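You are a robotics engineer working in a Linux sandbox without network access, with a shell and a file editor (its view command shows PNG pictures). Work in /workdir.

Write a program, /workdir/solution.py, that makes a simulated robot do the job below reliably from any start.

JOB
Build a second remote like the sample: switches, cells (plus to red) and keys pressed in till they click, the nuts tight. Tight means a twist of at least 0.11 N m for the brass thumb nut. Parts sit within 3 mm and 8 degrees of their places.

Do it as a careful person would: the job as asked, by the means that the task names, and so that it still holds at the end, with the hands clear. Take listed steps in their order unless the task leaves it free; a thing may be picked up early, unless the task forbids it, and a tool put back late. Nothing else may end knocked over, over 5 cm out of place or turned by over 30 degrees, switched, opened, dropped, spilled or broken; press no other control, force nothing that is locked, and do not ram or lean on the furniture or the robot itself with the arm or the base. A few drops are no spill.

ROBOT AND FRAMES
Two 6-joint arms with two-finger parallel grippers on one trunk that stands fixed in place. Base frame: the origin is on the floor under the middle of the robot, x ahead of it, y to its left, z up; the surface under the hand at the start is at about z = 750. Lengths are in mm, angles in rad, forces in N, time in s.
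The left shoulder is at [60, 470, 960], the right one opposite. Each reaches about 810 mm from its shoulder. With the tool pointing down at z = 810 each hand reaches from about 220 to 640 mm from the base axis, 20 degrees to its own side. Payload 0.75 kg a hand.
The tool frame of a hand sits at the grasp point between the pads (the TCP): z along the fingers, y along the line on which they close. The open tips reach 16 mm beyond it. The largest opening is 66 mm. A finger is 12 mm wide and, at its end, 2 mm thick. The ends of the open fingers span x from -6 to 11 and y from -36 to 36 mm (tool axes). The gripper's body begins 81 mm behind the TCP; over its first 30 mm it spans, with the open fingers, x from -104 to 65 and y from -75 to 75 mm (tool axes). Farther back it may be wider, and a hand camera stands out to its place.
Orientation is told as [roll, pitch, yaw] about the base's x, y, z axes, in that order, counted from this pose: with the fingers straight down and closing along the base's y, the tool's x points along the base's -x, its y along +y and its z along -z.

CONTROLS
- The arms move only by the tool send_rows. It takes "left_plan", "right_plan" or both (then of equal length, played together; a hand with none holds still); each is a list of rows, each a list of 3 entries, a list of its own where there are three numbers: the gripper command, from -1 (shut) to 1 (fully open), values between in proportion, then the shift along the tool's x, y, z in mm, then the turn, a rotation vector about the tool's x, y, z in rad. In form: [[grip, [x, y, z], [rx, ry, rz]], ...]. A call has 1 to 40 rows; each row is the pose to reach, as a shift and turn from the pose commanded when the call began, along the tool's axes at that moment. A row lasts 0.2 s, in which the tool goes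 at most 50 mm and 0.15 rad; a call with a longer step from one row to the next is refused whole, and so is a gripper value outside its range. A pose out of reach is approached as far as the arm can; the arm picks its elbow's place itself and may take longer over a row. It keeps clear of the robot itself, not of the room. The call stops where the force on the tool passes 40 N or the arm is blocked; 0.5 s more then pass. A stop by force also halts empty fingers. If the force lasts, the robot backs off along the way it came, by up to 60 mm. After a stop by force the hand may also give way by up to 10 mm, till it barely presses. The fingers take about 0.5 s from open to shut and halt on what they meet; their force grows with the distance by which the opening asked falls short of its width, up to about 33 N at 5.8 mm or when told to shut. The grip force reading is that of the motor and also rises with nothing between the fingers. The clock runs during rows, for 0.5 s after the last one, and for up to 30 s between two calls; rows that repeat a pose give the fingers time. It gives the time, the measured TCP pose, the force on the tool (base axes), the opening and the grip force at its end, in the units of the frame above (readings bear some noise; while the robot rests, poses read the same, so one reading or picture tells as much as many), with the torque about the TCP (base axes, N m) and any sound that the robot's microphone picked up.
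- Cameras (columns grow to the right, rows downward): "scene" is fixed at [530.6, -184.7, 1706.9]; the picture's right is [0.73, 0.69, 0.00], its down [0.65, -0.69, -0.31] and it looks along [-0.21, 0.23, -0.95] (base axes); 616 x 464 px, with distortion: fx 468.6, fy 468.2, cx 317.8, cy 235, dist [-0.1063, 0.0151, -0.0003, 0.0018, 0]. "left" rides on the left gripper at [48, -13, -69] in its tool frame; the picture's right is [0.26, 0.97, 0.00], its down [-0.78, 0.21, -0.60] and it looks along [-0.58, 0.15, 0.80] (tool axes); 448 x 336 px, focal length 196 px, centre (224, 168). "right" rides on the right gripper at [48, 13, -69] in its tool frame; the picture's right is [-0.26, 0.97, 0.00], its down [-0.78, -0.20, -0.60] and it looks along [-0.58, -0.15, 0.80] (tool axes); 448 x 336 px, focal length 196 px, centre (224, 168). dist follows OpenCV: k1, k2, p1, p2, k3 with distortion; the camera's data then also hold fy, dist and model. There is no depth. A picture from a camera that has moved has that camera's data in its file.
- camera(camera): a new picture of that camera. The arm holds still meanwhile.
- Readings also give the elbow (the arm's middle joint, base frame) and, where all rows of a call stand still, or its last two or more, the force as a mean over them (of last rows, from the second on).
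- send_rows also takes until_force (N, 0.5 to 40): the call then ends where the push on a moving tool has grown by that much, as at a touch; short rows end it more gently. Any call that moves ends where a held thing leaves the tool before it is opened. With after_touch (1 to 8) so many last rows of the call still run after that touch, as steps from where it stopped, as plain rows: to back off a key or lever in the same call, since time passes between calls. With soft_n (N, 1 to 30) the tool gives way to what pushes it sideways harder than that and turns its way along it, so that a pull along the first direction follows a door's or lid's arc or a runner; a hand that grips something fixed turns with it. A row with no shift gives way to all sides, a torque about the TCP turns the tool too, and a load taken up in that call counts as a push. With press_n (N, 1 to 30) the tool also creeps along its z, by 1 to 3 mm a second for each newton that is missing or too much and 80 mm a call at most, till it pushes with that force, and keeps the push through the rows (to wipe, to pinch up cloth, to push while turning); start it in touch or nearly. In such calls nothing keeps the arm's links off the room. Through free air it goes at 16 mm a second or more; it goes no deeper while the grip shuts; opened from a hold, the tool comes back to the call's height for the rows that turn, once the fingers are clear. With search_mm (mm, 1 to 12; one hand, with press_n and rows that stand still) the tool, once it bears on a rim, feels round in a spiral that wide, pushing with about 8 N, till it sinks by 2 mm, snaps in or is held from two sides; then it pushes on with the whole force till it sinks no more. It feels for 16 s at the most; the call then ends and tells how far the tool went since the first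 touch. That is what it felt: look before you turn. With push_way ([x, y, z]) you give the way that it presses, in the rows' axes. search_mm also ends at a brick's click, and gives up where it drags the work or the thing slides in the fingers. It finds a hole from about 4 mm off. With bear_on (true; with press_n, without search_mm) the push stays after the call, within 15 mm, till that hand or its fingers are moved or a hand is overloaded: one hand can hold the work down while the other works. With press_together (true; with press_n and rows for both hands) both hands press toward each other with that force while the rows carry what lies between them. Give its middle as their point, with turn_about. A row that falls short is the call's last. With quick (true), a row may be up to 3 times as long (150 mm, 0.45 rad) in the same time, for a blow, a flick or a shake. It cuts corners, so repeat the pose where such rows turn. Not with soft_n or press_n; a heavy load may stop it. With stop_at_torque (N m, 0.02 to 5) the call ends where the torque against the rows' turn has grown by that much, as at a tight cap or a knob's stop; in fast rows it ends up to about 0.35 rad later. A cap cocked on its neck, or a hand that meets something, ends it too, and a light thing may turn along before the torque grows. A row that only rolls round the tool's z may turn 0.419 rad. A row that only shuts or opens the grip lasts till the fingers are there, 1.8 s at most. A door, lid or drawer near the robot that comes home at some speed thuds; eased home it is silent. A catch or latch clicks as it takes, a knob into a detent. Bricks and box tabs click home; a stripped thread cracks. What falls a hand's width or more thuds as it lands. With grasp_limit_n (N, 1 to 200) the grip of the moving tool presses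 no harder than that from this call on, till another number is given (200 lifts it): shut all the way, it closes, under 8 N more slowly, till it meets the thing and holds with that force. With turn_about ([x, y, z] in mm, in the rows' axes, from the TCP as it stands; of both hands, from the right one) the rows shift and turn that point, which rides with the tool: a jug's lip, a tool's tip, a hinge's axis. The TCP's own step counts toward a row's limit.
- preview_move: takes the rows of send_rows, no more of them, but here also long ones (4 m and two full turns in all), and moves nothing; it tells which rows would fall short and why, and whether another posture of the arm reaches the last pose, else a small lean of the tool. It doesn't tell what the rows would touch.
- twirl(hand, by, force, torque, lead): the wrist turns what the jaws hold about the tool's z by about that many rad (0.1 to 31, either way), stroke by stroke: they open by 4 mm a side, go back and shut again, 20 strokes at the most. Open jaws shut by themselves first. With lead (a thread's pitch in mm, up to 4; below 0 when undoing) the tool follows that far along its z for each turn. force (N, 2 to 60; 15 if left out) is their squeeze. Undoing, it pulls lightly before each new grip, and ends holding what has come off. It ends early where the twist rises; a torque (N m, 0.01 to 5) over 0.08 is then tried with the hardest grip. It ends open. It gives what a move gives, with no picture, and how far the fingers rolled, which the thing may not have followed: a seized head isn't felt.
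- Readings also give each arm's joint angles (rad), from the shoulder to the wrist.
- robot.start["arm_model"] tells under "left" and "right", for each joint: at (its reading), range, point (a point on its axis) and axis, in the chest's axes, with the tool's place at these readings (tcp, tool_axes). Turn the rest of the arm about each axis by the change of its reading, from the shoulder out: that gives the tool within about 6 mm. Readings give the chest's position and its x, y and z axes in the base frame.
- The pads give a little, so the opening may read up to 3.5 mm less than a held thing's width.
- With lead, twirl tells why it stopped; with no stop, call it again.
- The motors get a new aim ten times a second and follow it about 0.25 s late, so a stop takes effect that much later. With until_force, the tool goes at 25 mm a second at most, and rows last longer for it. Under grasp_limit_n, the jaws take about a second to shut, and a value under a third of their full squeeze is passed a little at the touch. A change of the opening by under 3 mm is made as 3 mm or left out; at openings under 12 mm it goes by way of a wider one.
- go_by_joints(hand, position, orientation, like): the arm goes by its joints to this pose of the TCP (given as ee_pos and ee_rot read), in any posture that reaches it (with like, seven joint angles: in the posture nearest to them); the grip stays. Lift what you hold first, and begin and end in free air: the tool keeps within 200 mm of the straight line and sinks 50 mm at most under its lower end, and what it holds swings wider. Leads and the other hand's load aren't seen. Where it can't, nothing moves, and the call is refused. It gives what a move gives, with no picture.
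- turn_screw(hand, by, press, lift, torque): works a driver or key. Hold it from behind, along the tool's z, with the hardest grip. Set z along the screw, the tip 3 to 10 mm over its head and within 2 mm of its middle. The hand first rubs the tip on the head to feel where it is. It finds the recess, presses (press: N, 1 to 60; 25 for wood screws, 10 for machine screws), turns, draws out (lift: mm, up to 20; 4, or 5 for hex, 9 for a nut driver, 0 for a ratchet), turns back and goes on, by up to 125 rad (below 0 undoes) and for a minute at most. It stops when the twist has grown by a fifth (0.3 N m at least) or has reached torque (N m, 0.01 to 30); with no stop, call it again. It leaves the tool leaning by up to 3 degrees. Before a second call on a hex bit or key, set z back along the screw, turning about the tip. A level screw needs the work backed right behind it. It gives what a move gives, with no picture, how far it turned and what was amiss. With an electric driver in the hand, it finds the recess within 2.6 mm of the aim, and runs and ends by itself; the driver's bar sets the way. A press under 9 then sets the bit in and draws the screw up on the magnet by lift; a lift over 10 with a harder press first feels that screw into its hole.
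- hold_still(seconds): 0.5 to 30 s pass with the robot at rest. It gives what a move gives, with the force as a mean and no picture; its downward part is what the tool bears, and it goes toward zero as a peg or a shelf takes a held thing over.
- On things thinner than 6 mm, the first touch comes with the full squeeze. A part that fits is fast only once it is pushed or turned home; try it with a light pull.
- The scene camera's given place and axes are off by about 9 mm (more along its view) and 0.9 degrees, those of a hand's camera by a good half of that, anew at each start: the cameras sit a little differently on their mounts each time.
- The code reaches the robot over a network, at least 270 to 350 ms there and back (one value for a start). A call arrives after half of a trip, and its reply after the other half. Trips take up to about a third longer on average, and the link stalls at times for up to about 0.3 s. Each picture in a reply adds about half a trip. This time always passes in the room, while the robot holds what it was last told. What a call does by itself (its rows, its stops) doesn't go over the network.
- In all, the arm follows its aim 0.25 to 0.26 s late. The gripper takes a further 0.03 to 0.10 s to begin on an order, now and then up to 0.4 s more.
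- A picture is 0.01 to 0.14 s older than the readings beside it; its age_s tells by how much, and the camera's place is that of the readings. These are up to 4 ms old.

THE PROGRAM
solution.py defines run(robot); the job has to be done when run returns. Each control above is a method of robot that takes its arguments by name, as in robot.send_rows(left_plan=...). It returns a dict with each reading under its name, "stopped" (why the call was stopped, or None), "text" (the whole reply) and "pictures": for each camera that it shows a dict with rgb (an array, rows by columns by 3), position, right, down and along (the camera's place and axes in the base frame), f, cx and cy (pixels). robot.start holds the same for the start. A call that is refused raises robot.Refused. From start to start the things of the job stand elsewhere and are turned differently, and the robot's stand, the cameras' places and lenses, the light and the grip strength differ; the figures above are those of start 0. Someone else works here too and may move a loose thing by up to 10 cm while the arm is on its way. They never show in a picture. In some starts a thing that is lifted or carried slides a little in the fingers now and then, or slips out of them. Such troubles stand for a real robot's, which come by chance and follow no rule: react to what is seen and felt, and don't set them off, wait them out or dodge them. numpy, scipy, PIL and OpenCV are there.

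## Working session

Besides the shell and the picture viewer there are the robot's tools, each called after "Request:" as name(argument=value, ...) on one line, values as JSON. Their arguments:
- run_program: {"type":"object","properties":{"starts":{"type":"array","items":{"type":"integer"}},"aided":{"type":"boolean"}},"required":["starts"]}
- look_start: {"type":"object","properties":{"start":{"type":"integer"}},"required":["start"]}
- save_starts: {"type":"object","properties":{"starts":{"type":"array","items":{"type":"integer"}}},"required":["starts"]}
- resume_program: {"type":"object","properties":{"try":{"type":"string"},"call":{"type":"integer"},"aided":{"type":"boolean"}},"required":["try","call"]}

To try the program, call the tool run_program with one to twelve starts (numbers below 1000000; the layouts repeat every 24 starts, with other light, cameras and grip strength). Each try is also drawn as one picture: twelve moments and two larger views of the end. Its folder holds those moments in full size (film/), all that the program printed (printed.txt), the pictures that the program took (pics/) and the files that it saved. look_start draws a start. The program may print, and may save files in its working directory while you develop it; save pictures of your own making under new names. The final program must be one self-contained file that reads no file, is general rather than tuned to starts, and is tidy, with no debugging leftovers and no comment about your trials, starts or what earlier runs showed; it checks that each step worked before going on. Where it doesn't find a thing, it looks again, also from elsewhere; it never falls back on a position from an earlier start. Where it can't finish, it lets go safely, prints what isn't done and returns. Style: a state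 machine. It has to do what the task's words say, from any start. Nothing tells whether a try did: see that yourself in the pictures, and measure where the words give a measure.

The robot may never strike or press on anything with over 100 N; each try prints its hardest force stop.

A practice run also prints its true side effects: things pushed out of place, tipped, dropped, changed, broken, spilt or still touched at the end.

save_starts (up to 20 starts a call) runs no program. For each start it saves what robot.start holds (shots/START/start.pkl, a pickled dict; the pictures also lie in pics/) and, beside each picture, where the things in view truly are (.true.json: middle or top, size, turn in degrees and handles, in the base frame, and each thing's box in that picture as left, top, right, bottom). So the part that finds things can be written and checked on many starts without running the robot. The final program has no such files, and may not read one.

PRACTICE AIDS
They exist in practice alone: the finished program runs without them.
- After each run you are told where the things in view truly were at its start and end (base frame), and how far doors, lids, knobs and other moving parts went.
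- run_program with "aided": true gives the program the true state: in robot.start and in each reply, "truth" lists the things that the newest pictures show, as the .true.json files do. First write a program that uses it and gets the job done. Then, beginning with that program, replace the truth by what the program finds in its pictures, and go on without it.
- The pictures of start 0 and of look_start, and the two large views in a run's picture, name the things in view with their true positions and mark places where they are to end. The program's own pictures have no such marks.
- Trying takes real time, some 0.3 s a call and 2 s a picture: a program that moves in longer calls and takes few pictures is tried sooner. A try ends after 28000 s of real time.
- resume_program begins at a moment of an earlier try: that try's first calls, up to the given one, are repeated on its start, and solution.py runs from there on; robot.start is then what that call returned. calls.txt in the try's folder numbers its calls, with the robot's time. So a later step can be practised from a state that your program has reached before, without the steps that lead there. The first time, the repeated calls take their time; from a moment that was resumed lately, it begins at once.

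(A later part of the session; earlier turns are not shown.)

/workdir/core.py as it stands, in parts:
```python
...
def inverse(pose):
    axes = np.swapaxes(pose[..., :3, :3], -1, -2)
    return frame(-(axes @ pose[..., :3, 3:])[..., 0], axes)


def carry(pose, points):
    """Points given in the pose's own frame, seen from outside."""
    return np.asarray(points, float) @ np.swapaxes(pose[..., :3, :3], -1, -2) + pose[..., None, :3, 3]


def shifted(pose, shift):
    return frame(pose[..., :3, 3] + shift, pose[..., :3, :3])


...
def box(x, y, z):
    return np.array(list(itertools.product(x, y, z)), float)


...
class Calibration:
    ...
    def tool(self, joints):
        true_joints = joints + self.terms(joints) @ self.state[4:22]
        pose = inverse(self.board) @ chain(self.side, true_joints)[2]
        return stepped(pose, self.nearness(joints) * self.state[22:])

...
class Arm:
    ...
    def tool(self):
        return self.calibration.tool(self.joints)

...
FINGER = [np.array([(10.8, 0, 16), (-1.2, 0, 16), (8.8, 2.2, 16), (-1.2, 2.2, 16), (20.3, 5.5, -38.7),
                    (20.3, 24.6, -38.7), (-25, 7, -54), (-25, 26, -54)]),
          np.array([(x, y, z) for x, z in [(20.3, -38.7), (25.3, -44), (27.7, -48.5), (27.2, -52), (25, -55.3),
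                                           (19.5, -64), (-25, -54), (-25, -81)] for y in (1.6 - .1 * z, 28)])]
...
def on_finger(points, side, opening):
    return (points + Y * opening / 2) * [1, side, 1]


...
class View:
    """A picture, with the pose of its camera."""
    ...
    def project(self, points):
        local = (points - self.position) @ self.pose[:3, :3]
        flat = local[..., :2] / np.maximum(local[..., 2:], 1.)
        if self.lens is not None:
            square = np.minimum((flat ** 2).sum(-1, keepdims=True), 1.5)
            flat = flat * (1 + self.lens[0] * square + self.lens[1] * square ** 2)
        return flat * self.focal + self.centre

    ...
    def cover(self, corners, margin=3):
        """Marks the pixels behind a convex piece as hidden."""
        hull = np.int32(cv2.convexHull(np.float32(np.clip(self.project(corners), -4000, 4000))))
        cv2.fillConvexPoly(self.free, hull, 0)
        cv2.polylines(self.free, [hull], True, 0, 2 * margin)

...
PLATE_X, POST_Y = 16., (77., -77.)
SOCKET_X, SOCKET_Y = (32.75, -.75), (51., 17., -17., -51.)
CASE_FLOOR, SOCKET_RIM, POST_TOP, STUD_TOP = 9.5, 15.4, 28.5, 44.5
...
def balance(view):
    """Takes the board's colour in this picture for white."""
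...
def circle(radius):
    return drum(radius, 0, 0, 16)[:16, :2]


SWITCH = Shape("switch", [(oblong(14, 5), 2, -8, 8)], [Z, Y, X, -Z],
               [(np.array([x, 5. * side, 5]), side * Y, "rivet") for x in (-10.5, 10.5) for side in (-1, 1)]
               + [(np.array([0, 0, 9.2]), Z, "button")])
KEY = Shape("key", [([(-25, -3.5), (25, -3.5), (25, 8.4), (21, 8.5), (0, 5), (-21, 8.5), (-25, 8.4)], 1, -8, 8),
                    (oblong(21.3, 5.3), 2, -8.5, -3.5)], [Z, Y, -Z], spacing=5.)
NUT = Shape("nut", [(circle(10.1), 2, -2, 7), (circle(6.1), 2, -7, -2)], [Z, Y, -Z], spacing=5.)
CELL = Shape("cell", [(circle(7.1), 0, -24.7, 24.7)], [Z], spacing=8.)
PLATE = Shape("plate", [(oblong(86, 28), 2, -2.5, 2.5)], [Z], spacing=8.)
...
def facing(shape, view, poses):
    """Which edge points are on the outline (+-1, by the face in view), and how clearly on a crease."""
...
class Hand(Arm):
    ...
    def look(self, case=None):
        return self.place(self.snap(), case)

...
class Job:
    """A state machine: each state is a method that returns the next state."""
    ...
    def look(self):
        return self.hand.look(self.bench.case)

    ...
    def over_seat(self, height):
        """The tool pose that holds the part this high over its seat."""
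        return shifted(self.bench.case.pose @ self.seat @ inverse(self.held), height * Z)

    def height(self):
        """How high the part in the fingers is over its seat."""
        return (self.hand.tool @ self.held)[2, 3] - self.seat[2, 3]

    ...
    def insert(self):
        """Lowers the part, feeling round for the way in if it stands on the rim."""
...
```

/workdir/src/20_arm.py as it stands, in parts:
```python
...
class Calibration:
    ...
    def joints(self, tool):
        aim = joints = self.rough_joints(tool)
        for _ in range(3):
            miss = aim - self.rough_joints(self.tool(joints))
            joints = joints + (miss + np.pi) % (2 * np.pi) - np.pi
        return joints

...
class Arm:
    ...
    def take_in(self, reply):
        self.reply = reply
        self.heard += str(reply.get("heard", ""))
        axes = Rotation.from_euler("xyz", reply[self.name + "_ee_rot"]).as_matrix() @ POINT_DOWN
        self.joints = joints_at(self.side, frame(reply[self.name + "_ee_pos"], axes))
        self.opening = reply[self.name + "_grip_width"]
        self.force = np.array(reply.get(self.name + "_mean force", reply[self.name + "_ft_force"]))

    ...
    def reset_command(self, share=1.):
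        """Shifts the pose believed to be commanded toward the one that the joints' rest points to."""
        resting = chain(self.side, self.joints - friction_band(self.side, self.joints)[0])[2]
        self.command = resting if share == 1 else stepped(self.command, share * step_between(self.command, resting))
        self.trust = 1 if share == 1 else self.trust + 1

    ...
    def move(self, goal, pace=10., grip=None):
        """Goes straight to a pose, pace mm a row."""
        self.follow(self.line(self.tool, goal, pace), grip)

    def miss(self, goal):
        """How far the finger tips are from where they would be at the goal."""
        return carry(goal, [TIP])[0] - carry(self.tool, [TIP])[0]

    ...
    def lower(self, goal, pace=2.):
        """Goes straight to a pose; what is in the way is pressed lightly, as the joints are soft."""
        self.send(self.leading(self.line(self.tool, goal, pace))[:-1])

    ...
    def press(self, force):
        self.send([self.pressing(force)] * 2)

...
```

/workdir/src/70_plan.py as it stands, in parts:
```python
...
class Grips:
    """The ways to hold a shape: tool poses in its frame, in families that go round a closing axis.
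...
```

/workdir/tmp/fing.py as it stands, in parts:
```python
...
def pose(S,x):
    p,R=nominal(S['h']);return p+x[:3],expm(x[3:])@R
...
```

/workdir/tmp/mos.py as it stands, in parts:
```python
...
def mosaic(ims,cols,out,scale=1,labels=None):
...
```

```bash
cd /workdir; cat src/70_plan.py src/75_bench.py; cat build.py; cat tmp/dev.py tmp/sh.py tmp/mos.py
```

```text
# ---------------------------------------------------------------------------- planning grips

class Grips:
    """The ways to hold a shape: tool poses in its frame, in families that go round a closing axis.

    Each way is (closing axis, width, middle of the faces, their half sizes, cost), and each depth is
    (how far the tips go beyond that middle, as a share of the half size, cost). The likes are the
    turns that leave the shape looking the same.
    """
    ANGLES = np.arange(72) * np.pi / 36

    def __init__(self, axis, order, ways, depths=((.2, 0.), (-.15, .15), (-.45, .6))):
        self.likes = frame(axes=spin(np.outer(np.arange(order) * 2 * np.pi / order, axis)))
        tools, widths, costs = [], [], []
        for (closing, width, middle, half, cost), (depth, extra) in itertools.product(ways, depths):
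            first = np.roll(np.abs(closing), 1)
            along = np.outer(np.cos(self.ANGLES), first) + np.outer(np.sin(self.ANGLES), np.cross(closing, first))
            axes = np.stack([np.cross(closing, along), np.tile(closing, (72, 1)), along], -1)
            tips = middle + depth * along / np.abs(along / half).max(1, keepdims=True)
            tools.append(frame(tips - axes @ TIP, axes))
            widths += [width] * 72
            costs += [cost + extra] * 72
        self.tools, self.widths, self.costs = np.concatenate(tools), np.array(widths, float), np.array(costs)

    def rate(self, hands, relief, poses, play, margin, lean_cost):
        """For each hand, pose and grip: its cost, and the like in which it is cheapest."""
        turned = poses[:, None] @ self.likes
        down = -turned[:, :, 2, :3] @ self.tools[:, :3, 2].T
        level = np.abs(turned[:, :, 2, :3] @ self.tools[:, :3, 1].T)
        pose, like, grip = np.nonzero((down > .62) & (level < .75))
        costs = np.full((len(hands),) + down.shape, np.inf, np.float32)
        for first in range(0, len(pose), 4000):
            index = pose[first:first + 4000], like[first:first + 4000], grip[first:first + 4000]
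            tools = turned[index[:2]] @ self.tools[index[2]]
            room = relief.room(tools, np.minimum(self.widths[index[2]] + play, WIDEST), margin)
            cost = np.where(room > 0, lean_cost * (1 - down[index]) + level[index], np.inf)
            for number, hand in enumerate(hands):
                costs[(number,) + index] = cost + hand.strain(tools)
        return costs.min(2), costs.argmin(2)


GRIPS = {
    SWITCH: Grips(Z, 2, [(Y, 10, (0, 0, 0), (14, 5, 8), 0.), (X, 28, (0, 0, 0), (14, 5, 8), .25)]
                  + [(side * Z, 16, (9.5, 0, 0), (3, 5, 8), 2.5) for side in (-1, 1)]),
    KEY: Grips(Z, 2, [(Y, 16, (0, 0, 1), (25, 8, 4.5), 0.), (X, 50, (0, 0, 2.5), (25, 8, 6), .25)]
               + [(side * Z, 15, (0, 0, -1.2), (5, 5, 8), 1.5) for side in (-1, 1)]),
    NUT: Grips(Z, 24, [(Y, 20, (0, 0, 2.5), (6, 10, 4.5), 0.)]),
    CELL: Grips(X, 12, [(Y, 14, (0, 0, 0), (6, 7, 7), 0.)], ((.4, 0.), (.25, .3))),
    PLATE: Grips(Z, 2, [(Y, 56, (0, 0, -1.5), (6, 28, 5), 0.)]),
}
WIDE_PLAY, TIGHT_PLAY = 9., 4.5                 # how much wider than a part the fingers open


def rest_poses(shape, relief):
    """Poses at free spots of the board in which a part may be put down, to be taken anew."""
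    spots = box(np.arange(-80, 81, 10), np.arange(-390, 391, 10), [0])
    free = [relief.gaps(spots, int(shape.radius) + margin) > -.5 for margin in (6, 14, 24)]
    liking = np.where(free[0], np.sum(free, 0) - np.abs(spots[:, :2]) @ [.002, .001], 0)
    chosen = []
    while liking.max() > 0 and len(chosen) < 12:
        chosen.append(spots[liking.argmax()])
        liking[np.linalg.norm(spots - chosen[-1], axis=1) < 55] = 0
    turns = spin(np.arange(16)[:, None] * np.pi / 8 * Z)
    axes = turns[:1 if shape is NUT else 16 if shape is CELL else 8]
    if shape in (SWITCH, KEY):
        axes = np.concatenate([axes, turns @ shape.rests[1]])
    if shape is NUT:
        axes = np.concatenate([axes, turns @ shape.rests[1]])
    return dropped(shape, frame(np.reshape(chosen, (-1, 1, 3)), axes).reshape(-1, 4, 4))


class Plan:
    """The next move of a part: which hand takes it how, and in which pose it lets go of it.

    The seat is the number of the seat that this move reaches, or None if the part is put down on the way.
    """

    def __init__(self, hand, grip, width, play, goal, seat):
        self.hand, self.grip, self.width, self.play = hand, grip, width, play
        self.goal, self.seat = goal, seat


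def plan_move(shape, pose, seats, hands, relief):
    """The first move of the cheapest way to bring a part to one of the seats."""
    grips = GRIPS[shape]
    wide, wide_like = grips.rate(hands, relief, pose[None], WIDE_PLAY, 2, 2.)
    tight, tight_like = grips.rate(hands, relief, pose[None], TIGHT_PLAY, 1, 2.)
    taking = np.minimum(wide, tight + .8)[:, 0] + grips.costs
    fitting, seat_like = grips.rate(hands, relief, seats, TIGHT_PLAY, 0, 12.)
    onward = seating = fitting.min(1)
    if (taking + seating).min() > 1.6 and len(rests := rest_poses(shape, relief)):
        resting, rest_like = grips.rate(hands, relief, rests, WIDE_PLAY, 3, 2.)
        families = resting.reshape(len(hands), len(rests), -1, 72)
        drops = np.arange(-4, 5) if shape in (SWITCH, KEY, NUT) else np.zeros(1, int)
        putting = np.array([np.roll(families, -drop, -1).reshape(resting.shape) + .04 * drop ** 2 for drop in drops])
        for _ in range(3):
            worth = (resting + grips.costs + onward[:, None]).min((0, 2))
            staging = putting.min(0) + worth[:, None] + 1.2
            onward = np.minimum(seating, staging.min(1))
    total = taking + onward
    if not np.isfinite(total.min()):
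        raise Setback(f"there is no way to grip and fit the {shape.name}")
    hand, grip = np.unravel_index(total.argmin(), total.shape)
    is_wide = wide[hand, 0, grip] <= tight[hand, 0, grip] + .8
    held = grips.likes[(wide_like if is_wide else tight_like)[hand, 0, grip]] @ grips.tools[grip]
    seat = fitting[hand, :, grip].argmin() if onward[hand, grip] == seating[hand, grip] else None
    if seat is not None:
        goal = seats[seat] @ grips.likes[seat_like[hand, seat, grip]] @ grips.tools[grip]
    else:
        rest = staging[hand, :, grip].argmin()
        near = grip - grip % 72 + (grip + drops[putting[:, hand, rest, grip].argmin()]) % 72
        goal = rests[rest] @ grips.likes[rest_like[hand, rest, near]] @ grips.tools[near]
    return Plan(hands[hand], held, grips.widths[grip], WIDE_PLAY if is_wide else TIGHT_PLAY, goal @ inverse(held), seat)


def plan_rest(shape, held, hand, opening, relief):
    """The pose in which to put down a part that lies like this in the hand."""
    poses = (rest_poses(shape, relief)[:, None] @ GRIPS[shape].likes).reshape(-1, 4, 4)
    tools = poses @ inverse(held)
    poses, tools = poses[tools[:, 2, 2] < -.6], tools[tools[:, 2, 2] < -.6]
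    cost = (hand.strain(tools) + 2 * tools[:, 2, 2] + .3 * np.minimum(hand.effort(tools), 9)
            + np.maximum(-relief.room(tools, opening, 3), 0))
    if not np.isfinite(cost.min(initial=np.inf)):
        raise Setback(f"there is no room to put the {shape.name} down")
    return poses[cost.argmin()]


def squeezed(found, planned):
    """How a part lies in the fingers once they have shut: centred on them and square to them."""
    held = frame(found[:3, 3], spin(spin_of(found[:3, :3] @ planned[:3, :3].T)[1] * Y) @ planned[:3, :3])
    held[1, 3] = planned[1, 3]
    return held


def nearest_like(shape, pose):
    likes = GRIPS[shape].likes
    return likes[(likes[:, :3, :3] * pose[:3, :3]).sum((1, 2)).argmax()]


# ---------------------------------------------------------------------------- what stands on the bench

def place_at(x, y, z, turn=0.):
    return frame([x, y, z], spin(turn * Z))


SWITCH_SEATS = [place_at(x, y, CASE_FLOOR + 8) for y in SOCKET_Y for x in SOCKET_X]
CELL_SEATS = [place_at(HOLDER_X, y + .5, CASE_FLOOR + 7.6, -np.pi / 2) for y in HOLDER_Y]
PLATE_SEAT = place_at(PLATE_X, 0, POST_TOP + 2.5, np.pi / 2)
KEY_SEATS = [place_at(PLATE_X, y, POST_TOP + 9) for y in SOCKET_Y]
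NUT_SEATS = [place_at(PLATE_X, y, POST_TOP + 12.3) for y in POST_Y]
CASE_PIECES = ([box((-55, 55), (-92, 92), [CASE_FLOOR])] + CASE_WALLS
               + [box((x - 16, x + 16), (y - 7, y + 7), [SOCKET_RIM]) for x in SOCKET_X for y in SOCKET_Y]
               + [corners * [1.8, 1, 1] - [.8 * HOLDER_X, 0, 0] for corners, _ in CASE_LABELS]
               + [drum(radius, 0, top) + [PLATE_X, y, 0] for y in POST_Y for radius, top in ((6.5, POST_TOP), (4, STUD_TOP))])
SAMPLE_PIECES = [box((-57, 57), (-94, 94), [26]), box((-14, 46), (-90, 90), [50])]
# What a part lies on or between at first, in its own frame.
RESTS = {PLATE: [box((x - 5, x + 5), (-35, 35), [-2.5]) for x in (-33, 33)],
         CELL: [box((-16, 16), (y - 2, y + 2), [-4]) for y in (-10, 10)]}
BENCH_SPOTS = box(np.linspace(-135, 140, 12), np.linspace(-445, 420, 36), [0])


class Part:
    def __init__(self, shape, colour, pose):
        self.shape, self.colour, self.pose = shape, colour, pose
        self.layer = LAYERS[colour]
        self.seat = None                        # its pose in the case, once it is fitted
        self.setbacks = 0

    @property
    def place(self):
        return self.pose[:3, 3]

    @property
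    def corners(self):
        return carry(self.pose, self.shape.corners)

    def likeness(self, views):
        return mean_likeness(self.shape, self.layer, views, self.pose[None])[0]


def hues(colours):
    """For white-balanced colours: red less green and green less blue, as shares of the brightest."""
    return -np.diff(colours, axis=-1) / (colours.max(-1, keepdims=True) + .02)


def is_colour(colours, name):
    known = {"grey": (0, 0), "wood": (.08, .17), "pale green": (-.14, .2), "orange": (.3, .17), "brass": (.27, .52),
             "blue": (-.16, -.47), "red": (.6, .03), "green": (-.48, .38)}
    nearest = np.linalg.norm(hues(colours)[..., None, :] - np.array(list(known.values())), axis=-1).argmin(-1)
    dark = (colours.max(-1) < .55) & (nearest <= 2) | (colours.max(-1) < .25)
    return dark if name == "black" else (nearest == list(known).index(name)) & ~dark


def remoteness(points):
    """A handicap for what lies well off the board, among things that are no part of the job."""
    return np.clip((np.abs(points[..., :2] - [10, 0]) - BOARD - 30).max(-1) / 50, 0, .45)


class Mosaic:
    """The bench from straight above, pieced together from views; it keeps track of what is accounted for."""
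    CELL, LOW, HIGH = 2., np.array([-150, -560]), np.array([220, 560])

    def __init__(self, views, ground):
        cells = np.moveaxis(np.mgrid[self.LOW[0]:self.HIGH[0]:self.CELL, self.LOW[1]:self.HIGH[1]:self.CELL], 0, -1)
        self.points = np.dstack([cells, blurred(np.float32(ground(np.dstack([cells, cells[..., 0]]))), 4) + 6])
        at_end = np.abs(np.abs(cells[..., 1]) - BOARD[1]) < 14
        stack = []
        for view in views:
            pixels = view.project(self.points)
            seen = view.shows(pixels) & (np.linalg.norm(self.points - view.position, axis=-1) < 290)
            seen = cv2.erode(np.uint8(seen), np.ones((5, 5))) > 0
            across, along = np.abs(np.gradient(blurred(view.sample(view.layer("shade"), pixels), .5)))
            edges = np.minimum(np.where(at_end, across * (np.abs(cells[..., 0]) < BOARD[0] - 10), along), .16) * seen
            spots = cv2.dilate(np.clip(np.maximum(view.layer("rivet"), view.layer("button")), 0, 1), np.ones((11, 11)))
            detail = blurred(np.float32(edges), 2.6) / .07 + view.sample(spots, pixels)
            stack.append(np.where(seen[..., None], np.dstack([view.sample(view.rgb / view.white, pixels), detail]), 99))
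        stack = np.sort(np.float32(stack), 0)
        count = (stack[..., :1] < 99).sum(0, keepdims=True)
        middle = sum(np.take_along_axis(stack, index // 2, 0)[0] for index in (np.maximum(count - 1, 0), count)) / 2
        self.seen = count[0, ..., 0] > 0
        self.colours, self.detail = middle[..., :3], middle[..., 3]
        self.open = np.uint8(self.seen)

    def close(self, corners, margin):
        """Takes the ground under a convex piece for accounted for."""
        hull = cv2.convexHull(np.int32((corners[:, :2] - self.LOW) / self.CELL + .5)[:, ::-1].copy())
        cv2.fillConvexPoly(self.open, hull, 0)
        cv2.polylines(self.open, [hull], True, 0, int(2 * margin / self.CELL + 1))

    def mask(self, colour):
        return np.float32(is_colour(self.colours, colour) & (self.open > 0))

    def oblong(self, half):
        """The pose of the best pale green oblong of this size, or None."""
        pattern = oblong_pattern(np.array(half), self.CELL)
        size = int(np.hypot(*pattern.shape)) | 1
        evidence = self.mask("pale green") + .6 * sum(self.mask(colour) for colour in KEY_COLOURS[:3] + ("orange",))
        best = .3 * pattern[pattern > 0].sum(), None
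        for turn in range(0, 180, 2):
            warp = cv2.getRotationMatrix2D((np.array(pattern.shape[::-1]) - 1) / 2, turn, 1)
            warp[:, 2] += (size - np.array(pattern.shape[::-1])) / 2
            turned = cv2.warpAffine(pattern, warp, (size, size))
            _, score, _, (column, row) = cv2.minMaxLoc(cv2.filter2D(evidence, -1, turned, borderType=cv2.BORDER_CONSTANT))
            if score > best[0]:
                best = score, place_at(*self.points[row, column, :2], 0, np.radians(turn))
        return best[1]

    def blob(self, colour):
        """The middle of the best patch of this colour, or None."""
        evidence = self.mask(colour)
        if colour == "black":
            evidence *= np.minimum(self.detail + terrain(self.points) / -TABLE * .5, 1.5) / 1.2
        _, height, _, (column, row) = cv2.minMaxLoc(blurred(evidence, 3) * self.open * (1 - remoteness(self.points)))
        return self.points[row, column] if height > .3 else None


def fit_case(views, pose):
    """Fits a case to the views, either way round; None if its labels do not show."""
    fits = []
    for turn in (0, np.pi):
        fitted = pose @ place_at(0, 0, 0, turn)
        for margin in (6, 4, 2, 2):
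            rows = np.vstack([case_marks(view, fitted, fitted[:3, 3], margin) for view in views])[:, 6:]
            step, _ = robust_solve(rows[:, :3], rows[:, 3], rows[:, 4], np.diag([25, 25, .01]), np.zeros(3), (3, 2, 1))
            fitted = level_stepped(fitted, step)
        near = views_of(views, fitted[:3, 3], 30) or views
        fits.append((np.mean([colour_share(near, carry(fitted, label.mean(0) + box((-4, 4), (-1, 0, 1), [0])), colour)
                              for label, colour in CASE_LABELS]), fitted))
    share, pose = max(fits, key=lambda fit: fit[0])
    return Case(pose) if share > .2 else None


def colour_share(views, points, colour):
    """How much of what the views show at these points has this colour."""
    shown = [view.sample(view.rgb / view.white, pixels)[view.shows(pixels)]
             for view in views for pixels in [view.project(points)]]
    return is_colour(np.vstack(shown), colour).mean() if sum(map(len, shown)) else 0.


def key_order(views, case):
    """The colours of the keys on a case, and how well they show."""
    tops = [carry(case.pose @ seat, box(np.arange(-18, 19, 4), (-3, 0, 3), [6])) for seat in KEY_SEATS]
    shares = [{colour: colour_share(views_of(views, top.mean(0), 10) or views, top, colour) for colour in KEY_COLOURS}
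              for top in tops]
    return max(((order, np.mean([share[colour] for share, colour in zip(shares, order)]))
                for order in itertools.permutations(KEY_COLOURS)), key=lambda fit: fit[1])


class Bench:
    """What is known of the case, the sample and the parts."""

    def __init__(self):
        self.case = self.sample = self.order = None
        self.parts, self.clutter = [], []

    def pieces(self):
        """The pieces of the case and of what is fitted to it."""
        fitted = [part for part in self.parts if part.seat is not None]
        for part in fitted:
            part.pose = self.case.pose @ part.seat
        return [carry(self.case.pose, piece) for piece in CASE_PIECES if self.case] + [part.corners for part in fitted]

    def relief(self, without=None):
        if not (self.case and self.sample):
            return Relief([box((-150, 150), (-460, 460), [62])])
        return Relief(self.pieces() + self.clutter + [carry(self.sample.pose, piece) for piece in SAMPLE_PIECES]
                      + [part.corners for part in self.parts if part.seat is None and part is not without])

    def match(self, shape, colour, views, place, span):
        """The part of this kind that best fits the views near a place, and its likeness."""
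        on_case = (np.abs(carry(inverse(self.case.pose), [place])[0, :2]) < CASE_BASE.max(0)[:2] + 5).all()
        ground = Relief(self.pieces()).under if on_case else terrain
        pose, score = match(shape, LAYERS[colour], views, place, span, ground)
        return Part(shape, colour, pose), score

    def find_cases(self, views, mosaic):
        for _ in range(2):
            if (pose := mosaic.oblong(CASE_BASE.max(0)[:2])) is None or not (found := fit_case(views, pose)):
                break
            mosaic.close(carry(found.pose, CASE_BASE), 2)
            order, share = key_order(views, found)
            if self.case and self.sample:
                is_sample = np.diff([np.linalg.norm(step_between(pose, old.pose)[:2]) for old in (self.sample, self.case)]) > 0
            else:
                is_sample = share > .4
            if is_sample:
                self.sample, self.order = found, self.order or order
            else:
                self.case = found
        if not (self.case and self.sample):
            raise Setback("the case and the sample are not both in sight")

    def take_stock(self, views, kinds):
        """Finds the case, the sample and the loose parts of these kinds (shape, colour) that the views show."""
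        self.find_cases(views, Mosaic(views, terrain))
        mosaic = Mosaic(views, Relief(self.pieces()).under)
        mosaic.close(carry(self.sample.pose, CASE_BASE), 12)
        for part in list(self.parts):
            near = views_of(views, part.place, 15)
            if part.seat is None and len(near) > 1 and part.likeness(near) < .3:
                self.parts.remove(part)
            else:
                mosaic.close(part.corners, 4)
        loose = [(part.shape, part.colour) for part in self.parts if part.seat is None]
        missing = Counter(kinds) - Counter(loose)
        for colour in sorted({colour for _, colour in missing}, key=lambda colour: (colour == "black", colour)):
            finds = sorted(self.candidates(views, mosaic, colour, {shape for shape, of in kinds if of == colour}),
                           key=lambda find: -find[1])
            for part, score in finds:
                if missing[part.shape, colour] > 0 and score > .45:
                    missing[part.shape, colour] -= 1
                    if part.shape is CELL:
                        part.pose = plus_first(views, part.pose, CELL_SEATS[0])
                    self.parts.append(part)
                    self.clutter += [carry(laid_flat(part.shape, part.pose), rest) for rest in RESTS.get(part.shape, [])]

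    def candidates(self, views, mosaic, colour, shapes):
        if colour == "pale green":
            opened = mosaic.open.copy()
            mosaic.close(carry(self.case.pose, CASE_BASE), 2)
            pose, mosaic.open = mosaic.oblong(PLATE.corners.max(0)[:2]), opened
            if pose is not None and (near := views_of(views, pose[:3, 3], 60)):
                yield self.match(PLATE, colour, near, pose[:3, 3], 3)
            return
        for _ in range(14):
            if (place := mosaic.blob(colour)) is None:
                return
            mosaic.close(place + drum(5, 0, 0), 3)
            if near := views_of(views, place, 15):
                part, score = max((self.match(shape, colour, near, place, min(shape.radius / 2, 12)) for shape in shapes),
                                  key=lambda find: find[1])
                score -= remoteness(part.place)
                known = min((np.linalg.norm(part.place - other.place) for other in self.parts), default=99) < 8
                if score > .45 and not known:
                    mosaic.close(part.corners, 5)
                    yield part, score
import glob,sys
parts=sorted(glob.glob('/workdir/src/[0-9]*.py'))
extra=[a for a in sys.argv[1:] if a.endswith('.py')]
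src=''.join(open(p).read() for p in parts)
open('/workdir/core.py','w').write(src)
if extra or 'final' in sys.argv:
    open('/workdir/solution.py','w').write(src+''.join('\n\n'+open(e).read() for e in extra))
import sys,pickle,glob,time;sys.path.insert(0,'.');sys.path.insert(0,'tmp')
from core import *
import core
from mos import mosaic
np.set_printoptions(precision=2,suppress=True,linewidth=200)
def old_views(runs=None,hand=None,minsc=150):
    ALL=pickle.load(open('tmp/poses2.pkl','rb'));LL={};out=[];MT={}
    G,sets=pickle.load(open('tmp/fing2.pkl','rb'))
    class R_:pass
    for a in ALL:
        if runs and not any(r in a['f'] for r in runs): continue
        if a['sc']<minsc or (hand and a['h']!=hand): continue
        if a['f'] not in LL:
            L=pickle.load(open(a['f'],'rb'));LL[a['f']]=(L[0][1],[list(r['pictures'].values())[0] for t,r in L if t=='pic'])
        S,pics=LL[a['f']]
        if (a['f'],a['h']) not in MT:
            r=R_();r.start=S;A=Arm(r,a['h']);s=[s for s in sets if s['f']==a['f'] and s['h']==a['h']]
            MT[a['f'],a['h']]=stepped(shifted(A.mount,[5,0,0]),s[0]['x']) if s else None
        m=MT[a['f'],a['h']]
        if m is None: continue
        v=View(pics[a['i']],frame((a['p']-a['m'])*.996,a['R']));v.run=a['f'];v.m=a['m'];v.start=S;v.hand=a['h']
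        tool=v.pose@inverse(m)
        for s in(-1,1):
            for pc in FINGER: v.cover(carry(tool,on_finger(pc,s,66.)))
        g=np.stack(np.meshgrid(np.arange(-95,96,10.),np.arange(-410,411,10.),[0.]),-1).reshape(-1,3);uv=v.project(g);c=v.sample(v.rgb,uv)[v.shows(uv)]
        c=c[c[:,2]>=np.percentile(c[:,2],60)];v.white=np.median(c,0)
        out.append(v)
    return out
def big(v,k=2,gamma=1.):
    return cv2.resize((255*(v.rgb/255)**gamma).astype(np.uint8),None,fx=k,fy=k,interpolation=cv2.INTER_CUBIC)
def dots(im,uv,k,col=(255,0,0),r=1):
    for p in uv:
        if abs(p).max()<3000: cv2.circle(im,(int((p[0]*k-.5)*8),int((p[1]*k-.5)*8)),r*8,col,-1,cv2.LINE_AA,3)
def load(run): return pickle.load(open(glob.glob(f'runs/{run}*/log.pkl')[0] if not run.startswith('runs') else run+'/log.pkl','rb'))
def notes(L,tag): return [d for k,t,d in L if k=='note' and t==tag]
class Dummy:
    def __init__(s,L): s.start=L[0][2]
def draw_board(v,k=1.5,g=.8):
    im=big(v,k,g)
    for P,c in((GRID_POINTS,(255,0,0)),(RIM_POINTS,(0,255,0))):
        P=P[(P-v.position)@v.pose[:3,2]>20];uv=v.project(P);dots(im,uv[v.shows(uv)],k,c)
    return im
def run_views(run,tag='view'):
    L=load(run);D=Dummy(L);st=notes(L,'state')[0];H={}
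    for n,m,cal,cmd in st: H[n]=Hand(D,n,cal['state'][:4]);H[n].mount=m
    out=[]
    for d in notes(L,tag):
        n,shot,pose=d[:3];v=H[n].blinkered(shot[0],pose,shot[2]);balance(v);v.hand=n;v.extra=d[3:];out.append(v)
    T=L[0][2].get('truth');m=None
    if T: m=np.array([t['centre'] for t in T if 'plate' in t['name']][0])+[-60,220,-11]
    return out,T,m
def kind(n): return (SWITCH,'dark') if 'switch' in n else (NUT,'yellow') if 'nut' in n else (CELL,'yellow') if 'cell' in n else (PLATE,'pale green') if 'plate' in n else (KEY,LAYERS[n.split()[0]])
SHAPES={s.name:s for s in(SWITCH,KEY,NUT,CELL,PLATE)}
def look_views(L):
    H={}
    for n,m,cal,cmd in notes(L,'state')[-1]: H[n]=Hand(Dummy(L),n,cal['state'][:4]);H[n].mount=m
    out=[]
    for d in notes(L,'look'):
        v=H[d['hand']].blinkered(d['shot'][0],d['pose'],d['shot'][2]);balance(v);v.d=d;v.tool=v.pose@inverse(H[d['hand']].mount);out.append(v)
    return out
def draw_shape(im,v,shape,P,k,col=(255,0,255)):
    o,c=facing(shape,v,P[None]);p=v.project(carry(P,shape.points));dots(im,p[(o[0]!=0)|(c[0]>.3)],k,col)
def draw_case(im,v,case,k):
    for x in SOCKET_X:
        for y in SOCKET_Y:
            P=carry(case,box((x-14,x+14),(y-5,y+5),[SOCKET_RIM]))
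            if ((P-v.position)@v.pose[:3,2]).min()>10: dots(im,v.project(P),k,(255,0,0))
from dev import *
L=load(sys.argv[1]);V=look_views(L);ims=[];lab=[];k=float(sys.argv[2]);cols=int(sys.argv[3])
held={i:P for i,_,P in notes(L,'held')}
for i,v in enumerate(V):
    if sys.argv[4:] and str(i) not in sys.argv[4:] and v.d['tag'] not in sys.argv[4:]: continue
    im=big(v,k,.7);draw_case(im,v,v.d['case'],k)
    if v.d['part']: draw_shape(im,v,SHAPES[v.d['part'][0]],v.d['part'][2],k)
    ims.append(im);lab.append(f"{i} {v.d['tag']} {v.d['marks'][0]} {v.d['marks'][1]}")
mosaic(ims,cols,'tmp/a.png',labels=lab)
import sys,pickle,numpy as np,cv2
from PIL import Image
def mosaic(ims,cols,out,scale=1,labels=None):
    o=[]
    for i,im in enumerate(ims):
        im=np.ascontiguousarray(im)
        if im.ndim==2: im=np.dstack([im]*3)
        if scale!=1: im=cv2.resize(im,None,fx=scale,fy=scale,interpolation=cv2.INTER_CUBIC)
        else: im=im.copy()
        if labels: cv2.putText(im,str(labels[i]),(4,16),0,.55,(255,255,0),1)
        o.append(im)
    H=max(i.shape[0] for i in o);W=max(i.shape[1] for i in o)
    o=[np.pad(i,((0,H-i.shape[0]),(0,W-i.shape[1]),(0,0))) for i in o]
    while len(o)%cols:o.append(np.zeros_like(o[0]))
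    Image.fromarray(np.vstack([np.hstack(o[i:i+cols]) for i in range(0,len(o),cols)])).save(out)
if __name__=='__main__':
    run=sys.argv[1];tags=sys.argv[4:]
    L=pickle.load(open(run+'/log.pkl','rb'))
    ims=[];lab=[]
    for t,r in L:
        if t in tags:
            for c,p in r['pictures'].items(): ims.append(p['rgb']);lab.append(t)
    mosaic(ims,int(sys.argv[2]),'tmp/a.png',float(sys.argv[3]),lab)
```

```bash
cd /workdir; cat > tmp/dv.py <<'EOF'
import sys,pickle,glob,time,io;sys.path.insert(0,'/workdir');sys.path.insert(0,'/workdir/tmp')
from core import *
import core
from mos import mosaic
np.set_printoptions(precision=2,suppress=True,linewidth=200)
SHAPES={s.name:s for s in(SWITCH,KEY,NUT,CELL,PLATE)}
def rdir(run): return sorted(glob.glob(f'/workdir/runs/{run}*'))[0] if not glob.glob(f'/workdir/runs/{run}') else f'/workdir/runs/{run}'
def load(run): return pickle.load(open(rdir(run)+'/log.pkl','rb'))
def notes(L,tag): return [d for k,t,d in L if k=='note' and t==tag]
class Dummy:
    def __init__(s,L): s.start=L[0][2]
def states(run): return pickle.load(open(rdir(run)+'/states.pkl','rb'))
def thaw(data,robot=None):
    class U(pickle.Unpickler):
        def persistent_load(s,k): return robot if k=='robot' else getattr(core,k.split()[-1])
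    return U(io.BytesIO(data)).load()
def pic(L,idx,hand):
    p=L[idx][2]['pictures'][hand]; return dict(p,rgb=cv2.imdecode(p['rgb'],1))
def mkview(L,d):
    v=View(pic(L,d['idx'],d['hand']),d['mount'])
    for piece,side in itertools.product(FINGER,(-1,1)): v.cover(on_finger(piece,side,d['opening']))
    v.pose=d['pose'];balance(v);v.d=d;v.tool=v.pose@inverse(d['mount']);v.board_marks,v.case_marks=d['marks'];return v
def looks(L,f=lambda d:True): return [mkview(L,d) for d in notes(L,'look') if f(d)]
def big(v,k=2,gamma=1.):
    return cv2.resize((255*(v.rgb/255)**gamma).astype(np.uint8),None,fx=k,fy=k,interpolation=cv2.INTER_CUBIC)
def dots(im,uv,k,col=(255,0,0),r=1):
    for p in uv:
        if abs(p).max()<3000: cv2.circle(im,(int((p[0]*k-.5)*8),int((p[1]*k-.5)*8)),int(r*8),col,-1,cv2.LINE_AA,3)
def draw_shape(im,v,shape,P,k,col=(255,0,255)):
    o,c=facing(shape,v,P[None]);p=v.project(carry(P,shape.points));dots(im,p[(o[0]!=0)|(c[0]>.3)],k,col)
def draw_case(im,v,case,k):
    P=[box((x-14,x+14),(y-5,y+5),[SOCKET_RIM]) for x in SOCKET_X for y in SOCKET_Y]+[np.array([[PLATE_X,y,STUD_TOP] for y in POST_Y])]
    for p in P:
        p=carry(case,p)
        if ((p-v.position)@v.pose[:3,2]).min()>10: dots(im,v.project(p),k,(255,0,0))
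def crop(im,c,k,w,h):
    x,y=np.int32(np.array(c)*k);im=np.pad(im,((h,h),(w,w),(0,0)));x=int(np.clip(x,0,im.shape[1]-2*w));y=int(np.clip(y,0,im.shape[0]-2*h));return im[y+h-h//2:y+h+h//2,x+w-w//2:x+w+w//2]
def origin(L):
    T=L[0][2].get('truth')
    return np.array([t['centre'] for t in T if 'plate' in t['name']][0])+[-60,220,-11] if T else None
EOF
cat > tmp/sh.py <<'EOF'
# sh.py RUN k cols a b [crop] [nodraw] : looks between calls a and b
from dv import *
L=load(sys.argv[1]);k=float(sys.argv[2]);cols=int(sys.argv[3]);a,b=int(sys.argv[4]),int(sys.argv[5]);ims=[];lab=[]
opt=sys.argv[6:];tags=[o for o in opt if o not in('nodraw',) and not o.isdigit()];cr=[int(o) for o in opt if o.isdigit()]
for v in looks(L,lambda d:a<=d['n']<=b and (not tags or d['tag'] in tags)):
    im=big(v,k,.75);d=v.d
    P=d['part'] and (v.tool@d['held'] if d['held'] is not None else d['part'][2])
    if 'nodraw' not in opt:
        if d['case'] is not None: draw_case(im,v,d['case'],k)
        if d['part']: draw_shape(im,v,SHAPES[d['part'][0]],P,k)
    if cr and d['part']: im=crop(im,v.project(P[:3,3]),k,cr[0],cr[-1])
    ims.append(im);lab.append(f"{d['n']} {d['tag']} {d['hand'][0]} {d['marks'][0]} {d['marks'][1]}")
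mosaic(ims,cols,'tmp/a.png',labels=lab)
EOF
cat > tmp/st.py <<'EOF'
# st.py RUN : state list
from dv import *
L=load(sys.argv[1]);a=int(sys.argv[2]) if sys.argv[2:] else 0;b=int(sys.argv[3]) if sys.argv[3:] else 1e9;o=[];n=0
for k,t,d in L:
    if k=='note' and t=='state':
        n=d[0]
        if a<=n<=b:o.append(('\n' if d[1]=='choose' else '')+f'{d[0]}:{d[1]}')
    if k=='note' and t=='setback' and a<=n<=b:o.append(f'<{d[:60]}>')
print(' '.join(o))
EOF
python3 build.py; python3 tmp/st.py 015_start68; cat runs/015_start68/printed.txt; python3 tmp/sh.py 015_start68 1.2 3 80 100
```

```text
0:set_up 19:survey 
83:choose 83:inspect 87:take <the switch is no longer under the fingers> 89:recover 
91:choose 91:inspect 95:take 102:put_down 109:inspect 113:take 122:align 128:insert 130:press 135:check 
139:choose 139:inspect 143:take 150:put_down 158:inspect 162:take 171:put_down 178:inspect 182:take 193:put_down 200:inspect 204:take 210:align 215:insert 217:press 222:check 
226:choose <there is no way to grip and fit the switch> 226:recover 
228:choose 228:inspect 232:take 240:put_down 247:inspect 251:take 261:put_down 268:inspect 272:take 282:align 289:insert 291:press 296:check 
300:choose
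[89] take: the switch is no longer under the fingers
check switch snap [ 0.39 -0.56  0.42 -0.04 -0.   -0.01] 1.19 [8.6 0.2]
check switch snap [ 0.14 -0.28  0.28 -0.04 -0.01 -0.01] 1.34 [7.4 1.4]
[226] choose: there is no way to grip and fit the switch
check switch snap [ 0.08 -0.48  0.2  -0.01  0.02  0.01] 1.12 [5.5 3.5]
```

View /workdir/tmp/a.png

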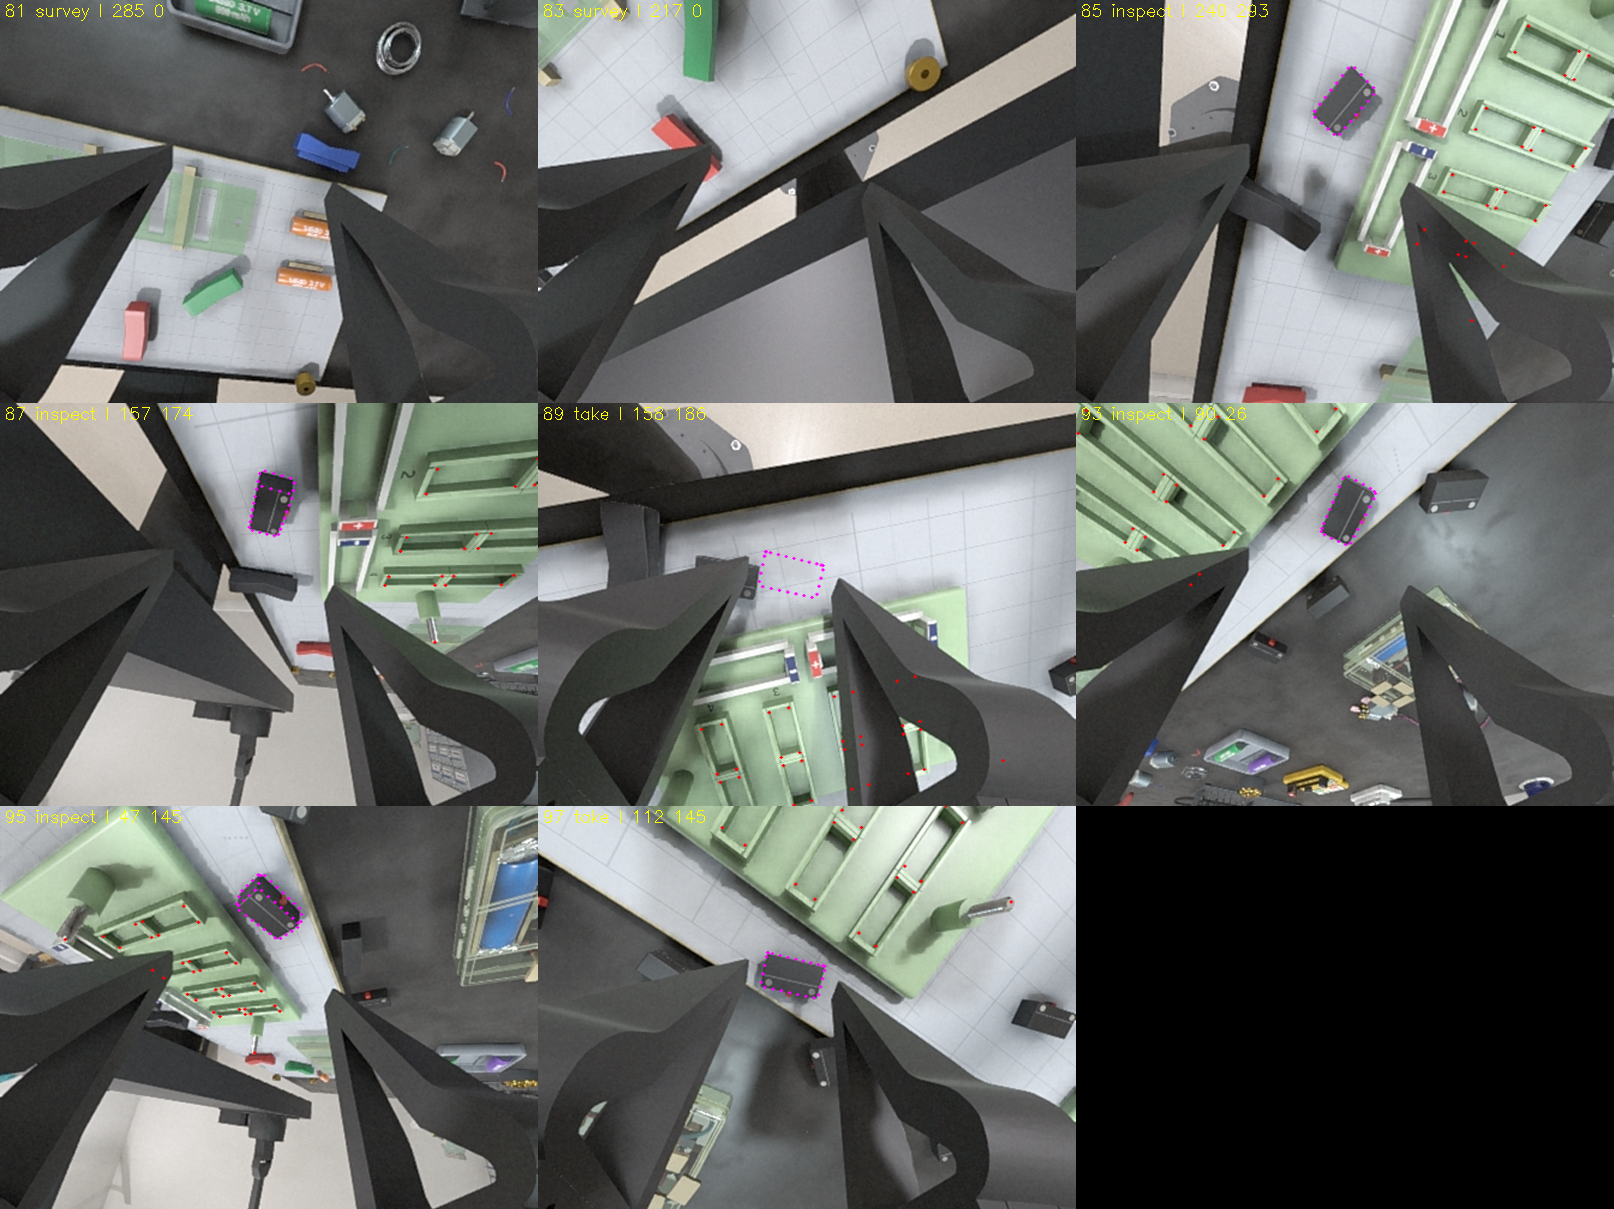

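```bash
cd /workdir; python3 - <<'EOF'
import re
p='src/70_plan.py';s=open(p).read()
s=s.replace("""    NUT: Grips(Z, 24, [(Y, 20, (0, 0, 2.5), (6, 10, 4.5), 0.)]),""","""    NUT: Grips(Z, 24, [(Y, 20, (0, 0, 2.5), (6, 10, 4.5), 0.), (Y, 20, (-4., 0, 2.5), (6, 10, 4.5), .3)]),""")
s=s.replace("""    onward = seating = fitting.min(1)
""","""    if shape is NUT:                            # it is turned by the wrist, so it has to lie on the tool's axis
        fitting[..., (grips.tools[:, 2, 2] > -.999) | (np.abs(grips.tools[:, 0, 3]) > 1)] = np.inf
    onward = seating = fitting.min(1)
""")
open(p,'w').write(s)
EOF
cat > exp/cfg.py <<'EOF'
def STOP(job, state, n): return job.setbacks > 5
_choose = Job.choose
def choose(self):
    if not hasattr(self, 'mode'):
        self.mode = int(self.robot.start['left_ee_pos'][1] * 10) % 2
        print('mode', self.mode)
        self.todo = [t for t in self.todo if t[0] in ((CELL, PLATE, KEY), (PLATE, NUT))[self.mode]]
    return _choose(self)
Job.choose = choose
def screw_on(self):
    hand = self.hand
    def say(tag): print(tag, round(self.height(), 1), hand.force, hand.reply[hand.name + '_ft_torque'], hand.opening, hand.joints[5].round(2), hand.heard, hand.miss(self.over_seat(self.height())))
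    print('held', self.held[:3, 3], self.robot.n)
    hand.heard = ''
    say('start'); hand.lower(self.over_seat(8)); say('low'); self.look()
    hand.press(3); say('press')
    for k in range(2):
        r = self.robot.twirl(hand=hand.name, by=6.3, lead=.8, force=15); hand.take_in(r); hand.reset_command(); hand.grip = hand.opening
        print(r['text'][:260] if k else [l for l in r['text'].split('\n') if not l.startswith(('left', 'right', 'chest'))]); say('twirl'); self.look()
    hand.load = np.zeros((0, 3)); hand.move(shifted(hand.tool, 20 * Z), 5); self.look()
Job.screw_on = screw_on
EOF
python3 build.py exp/drive.py exp/cfg.py; python3 -c "
import pickle,glob
for f in sorted(glob.glob('runs/01[2-5]*/log.pkl')+glob.glob('runs/007*/log.pkl')):
    S=pickle.load(open(f,'rb'))[0][2]; print(f,int(S['left_ee_pos'][1]*10)%2)
"
```

```text
runs/007_start24/log.pkl 0
runs/007_start27/log.pkl 1
runs/007_start44/log.pkl 1
runs/012_start24/log.pkl 0
runs/013_start24/log.pkl 0
runs/014_start24/log.pkl 0
runs/015_start48/log.pkl 1
runs/015_start49/log.pkl 0
runs/015_start51/log.pkl 0
runs/015_start68/log.pkl 1
```

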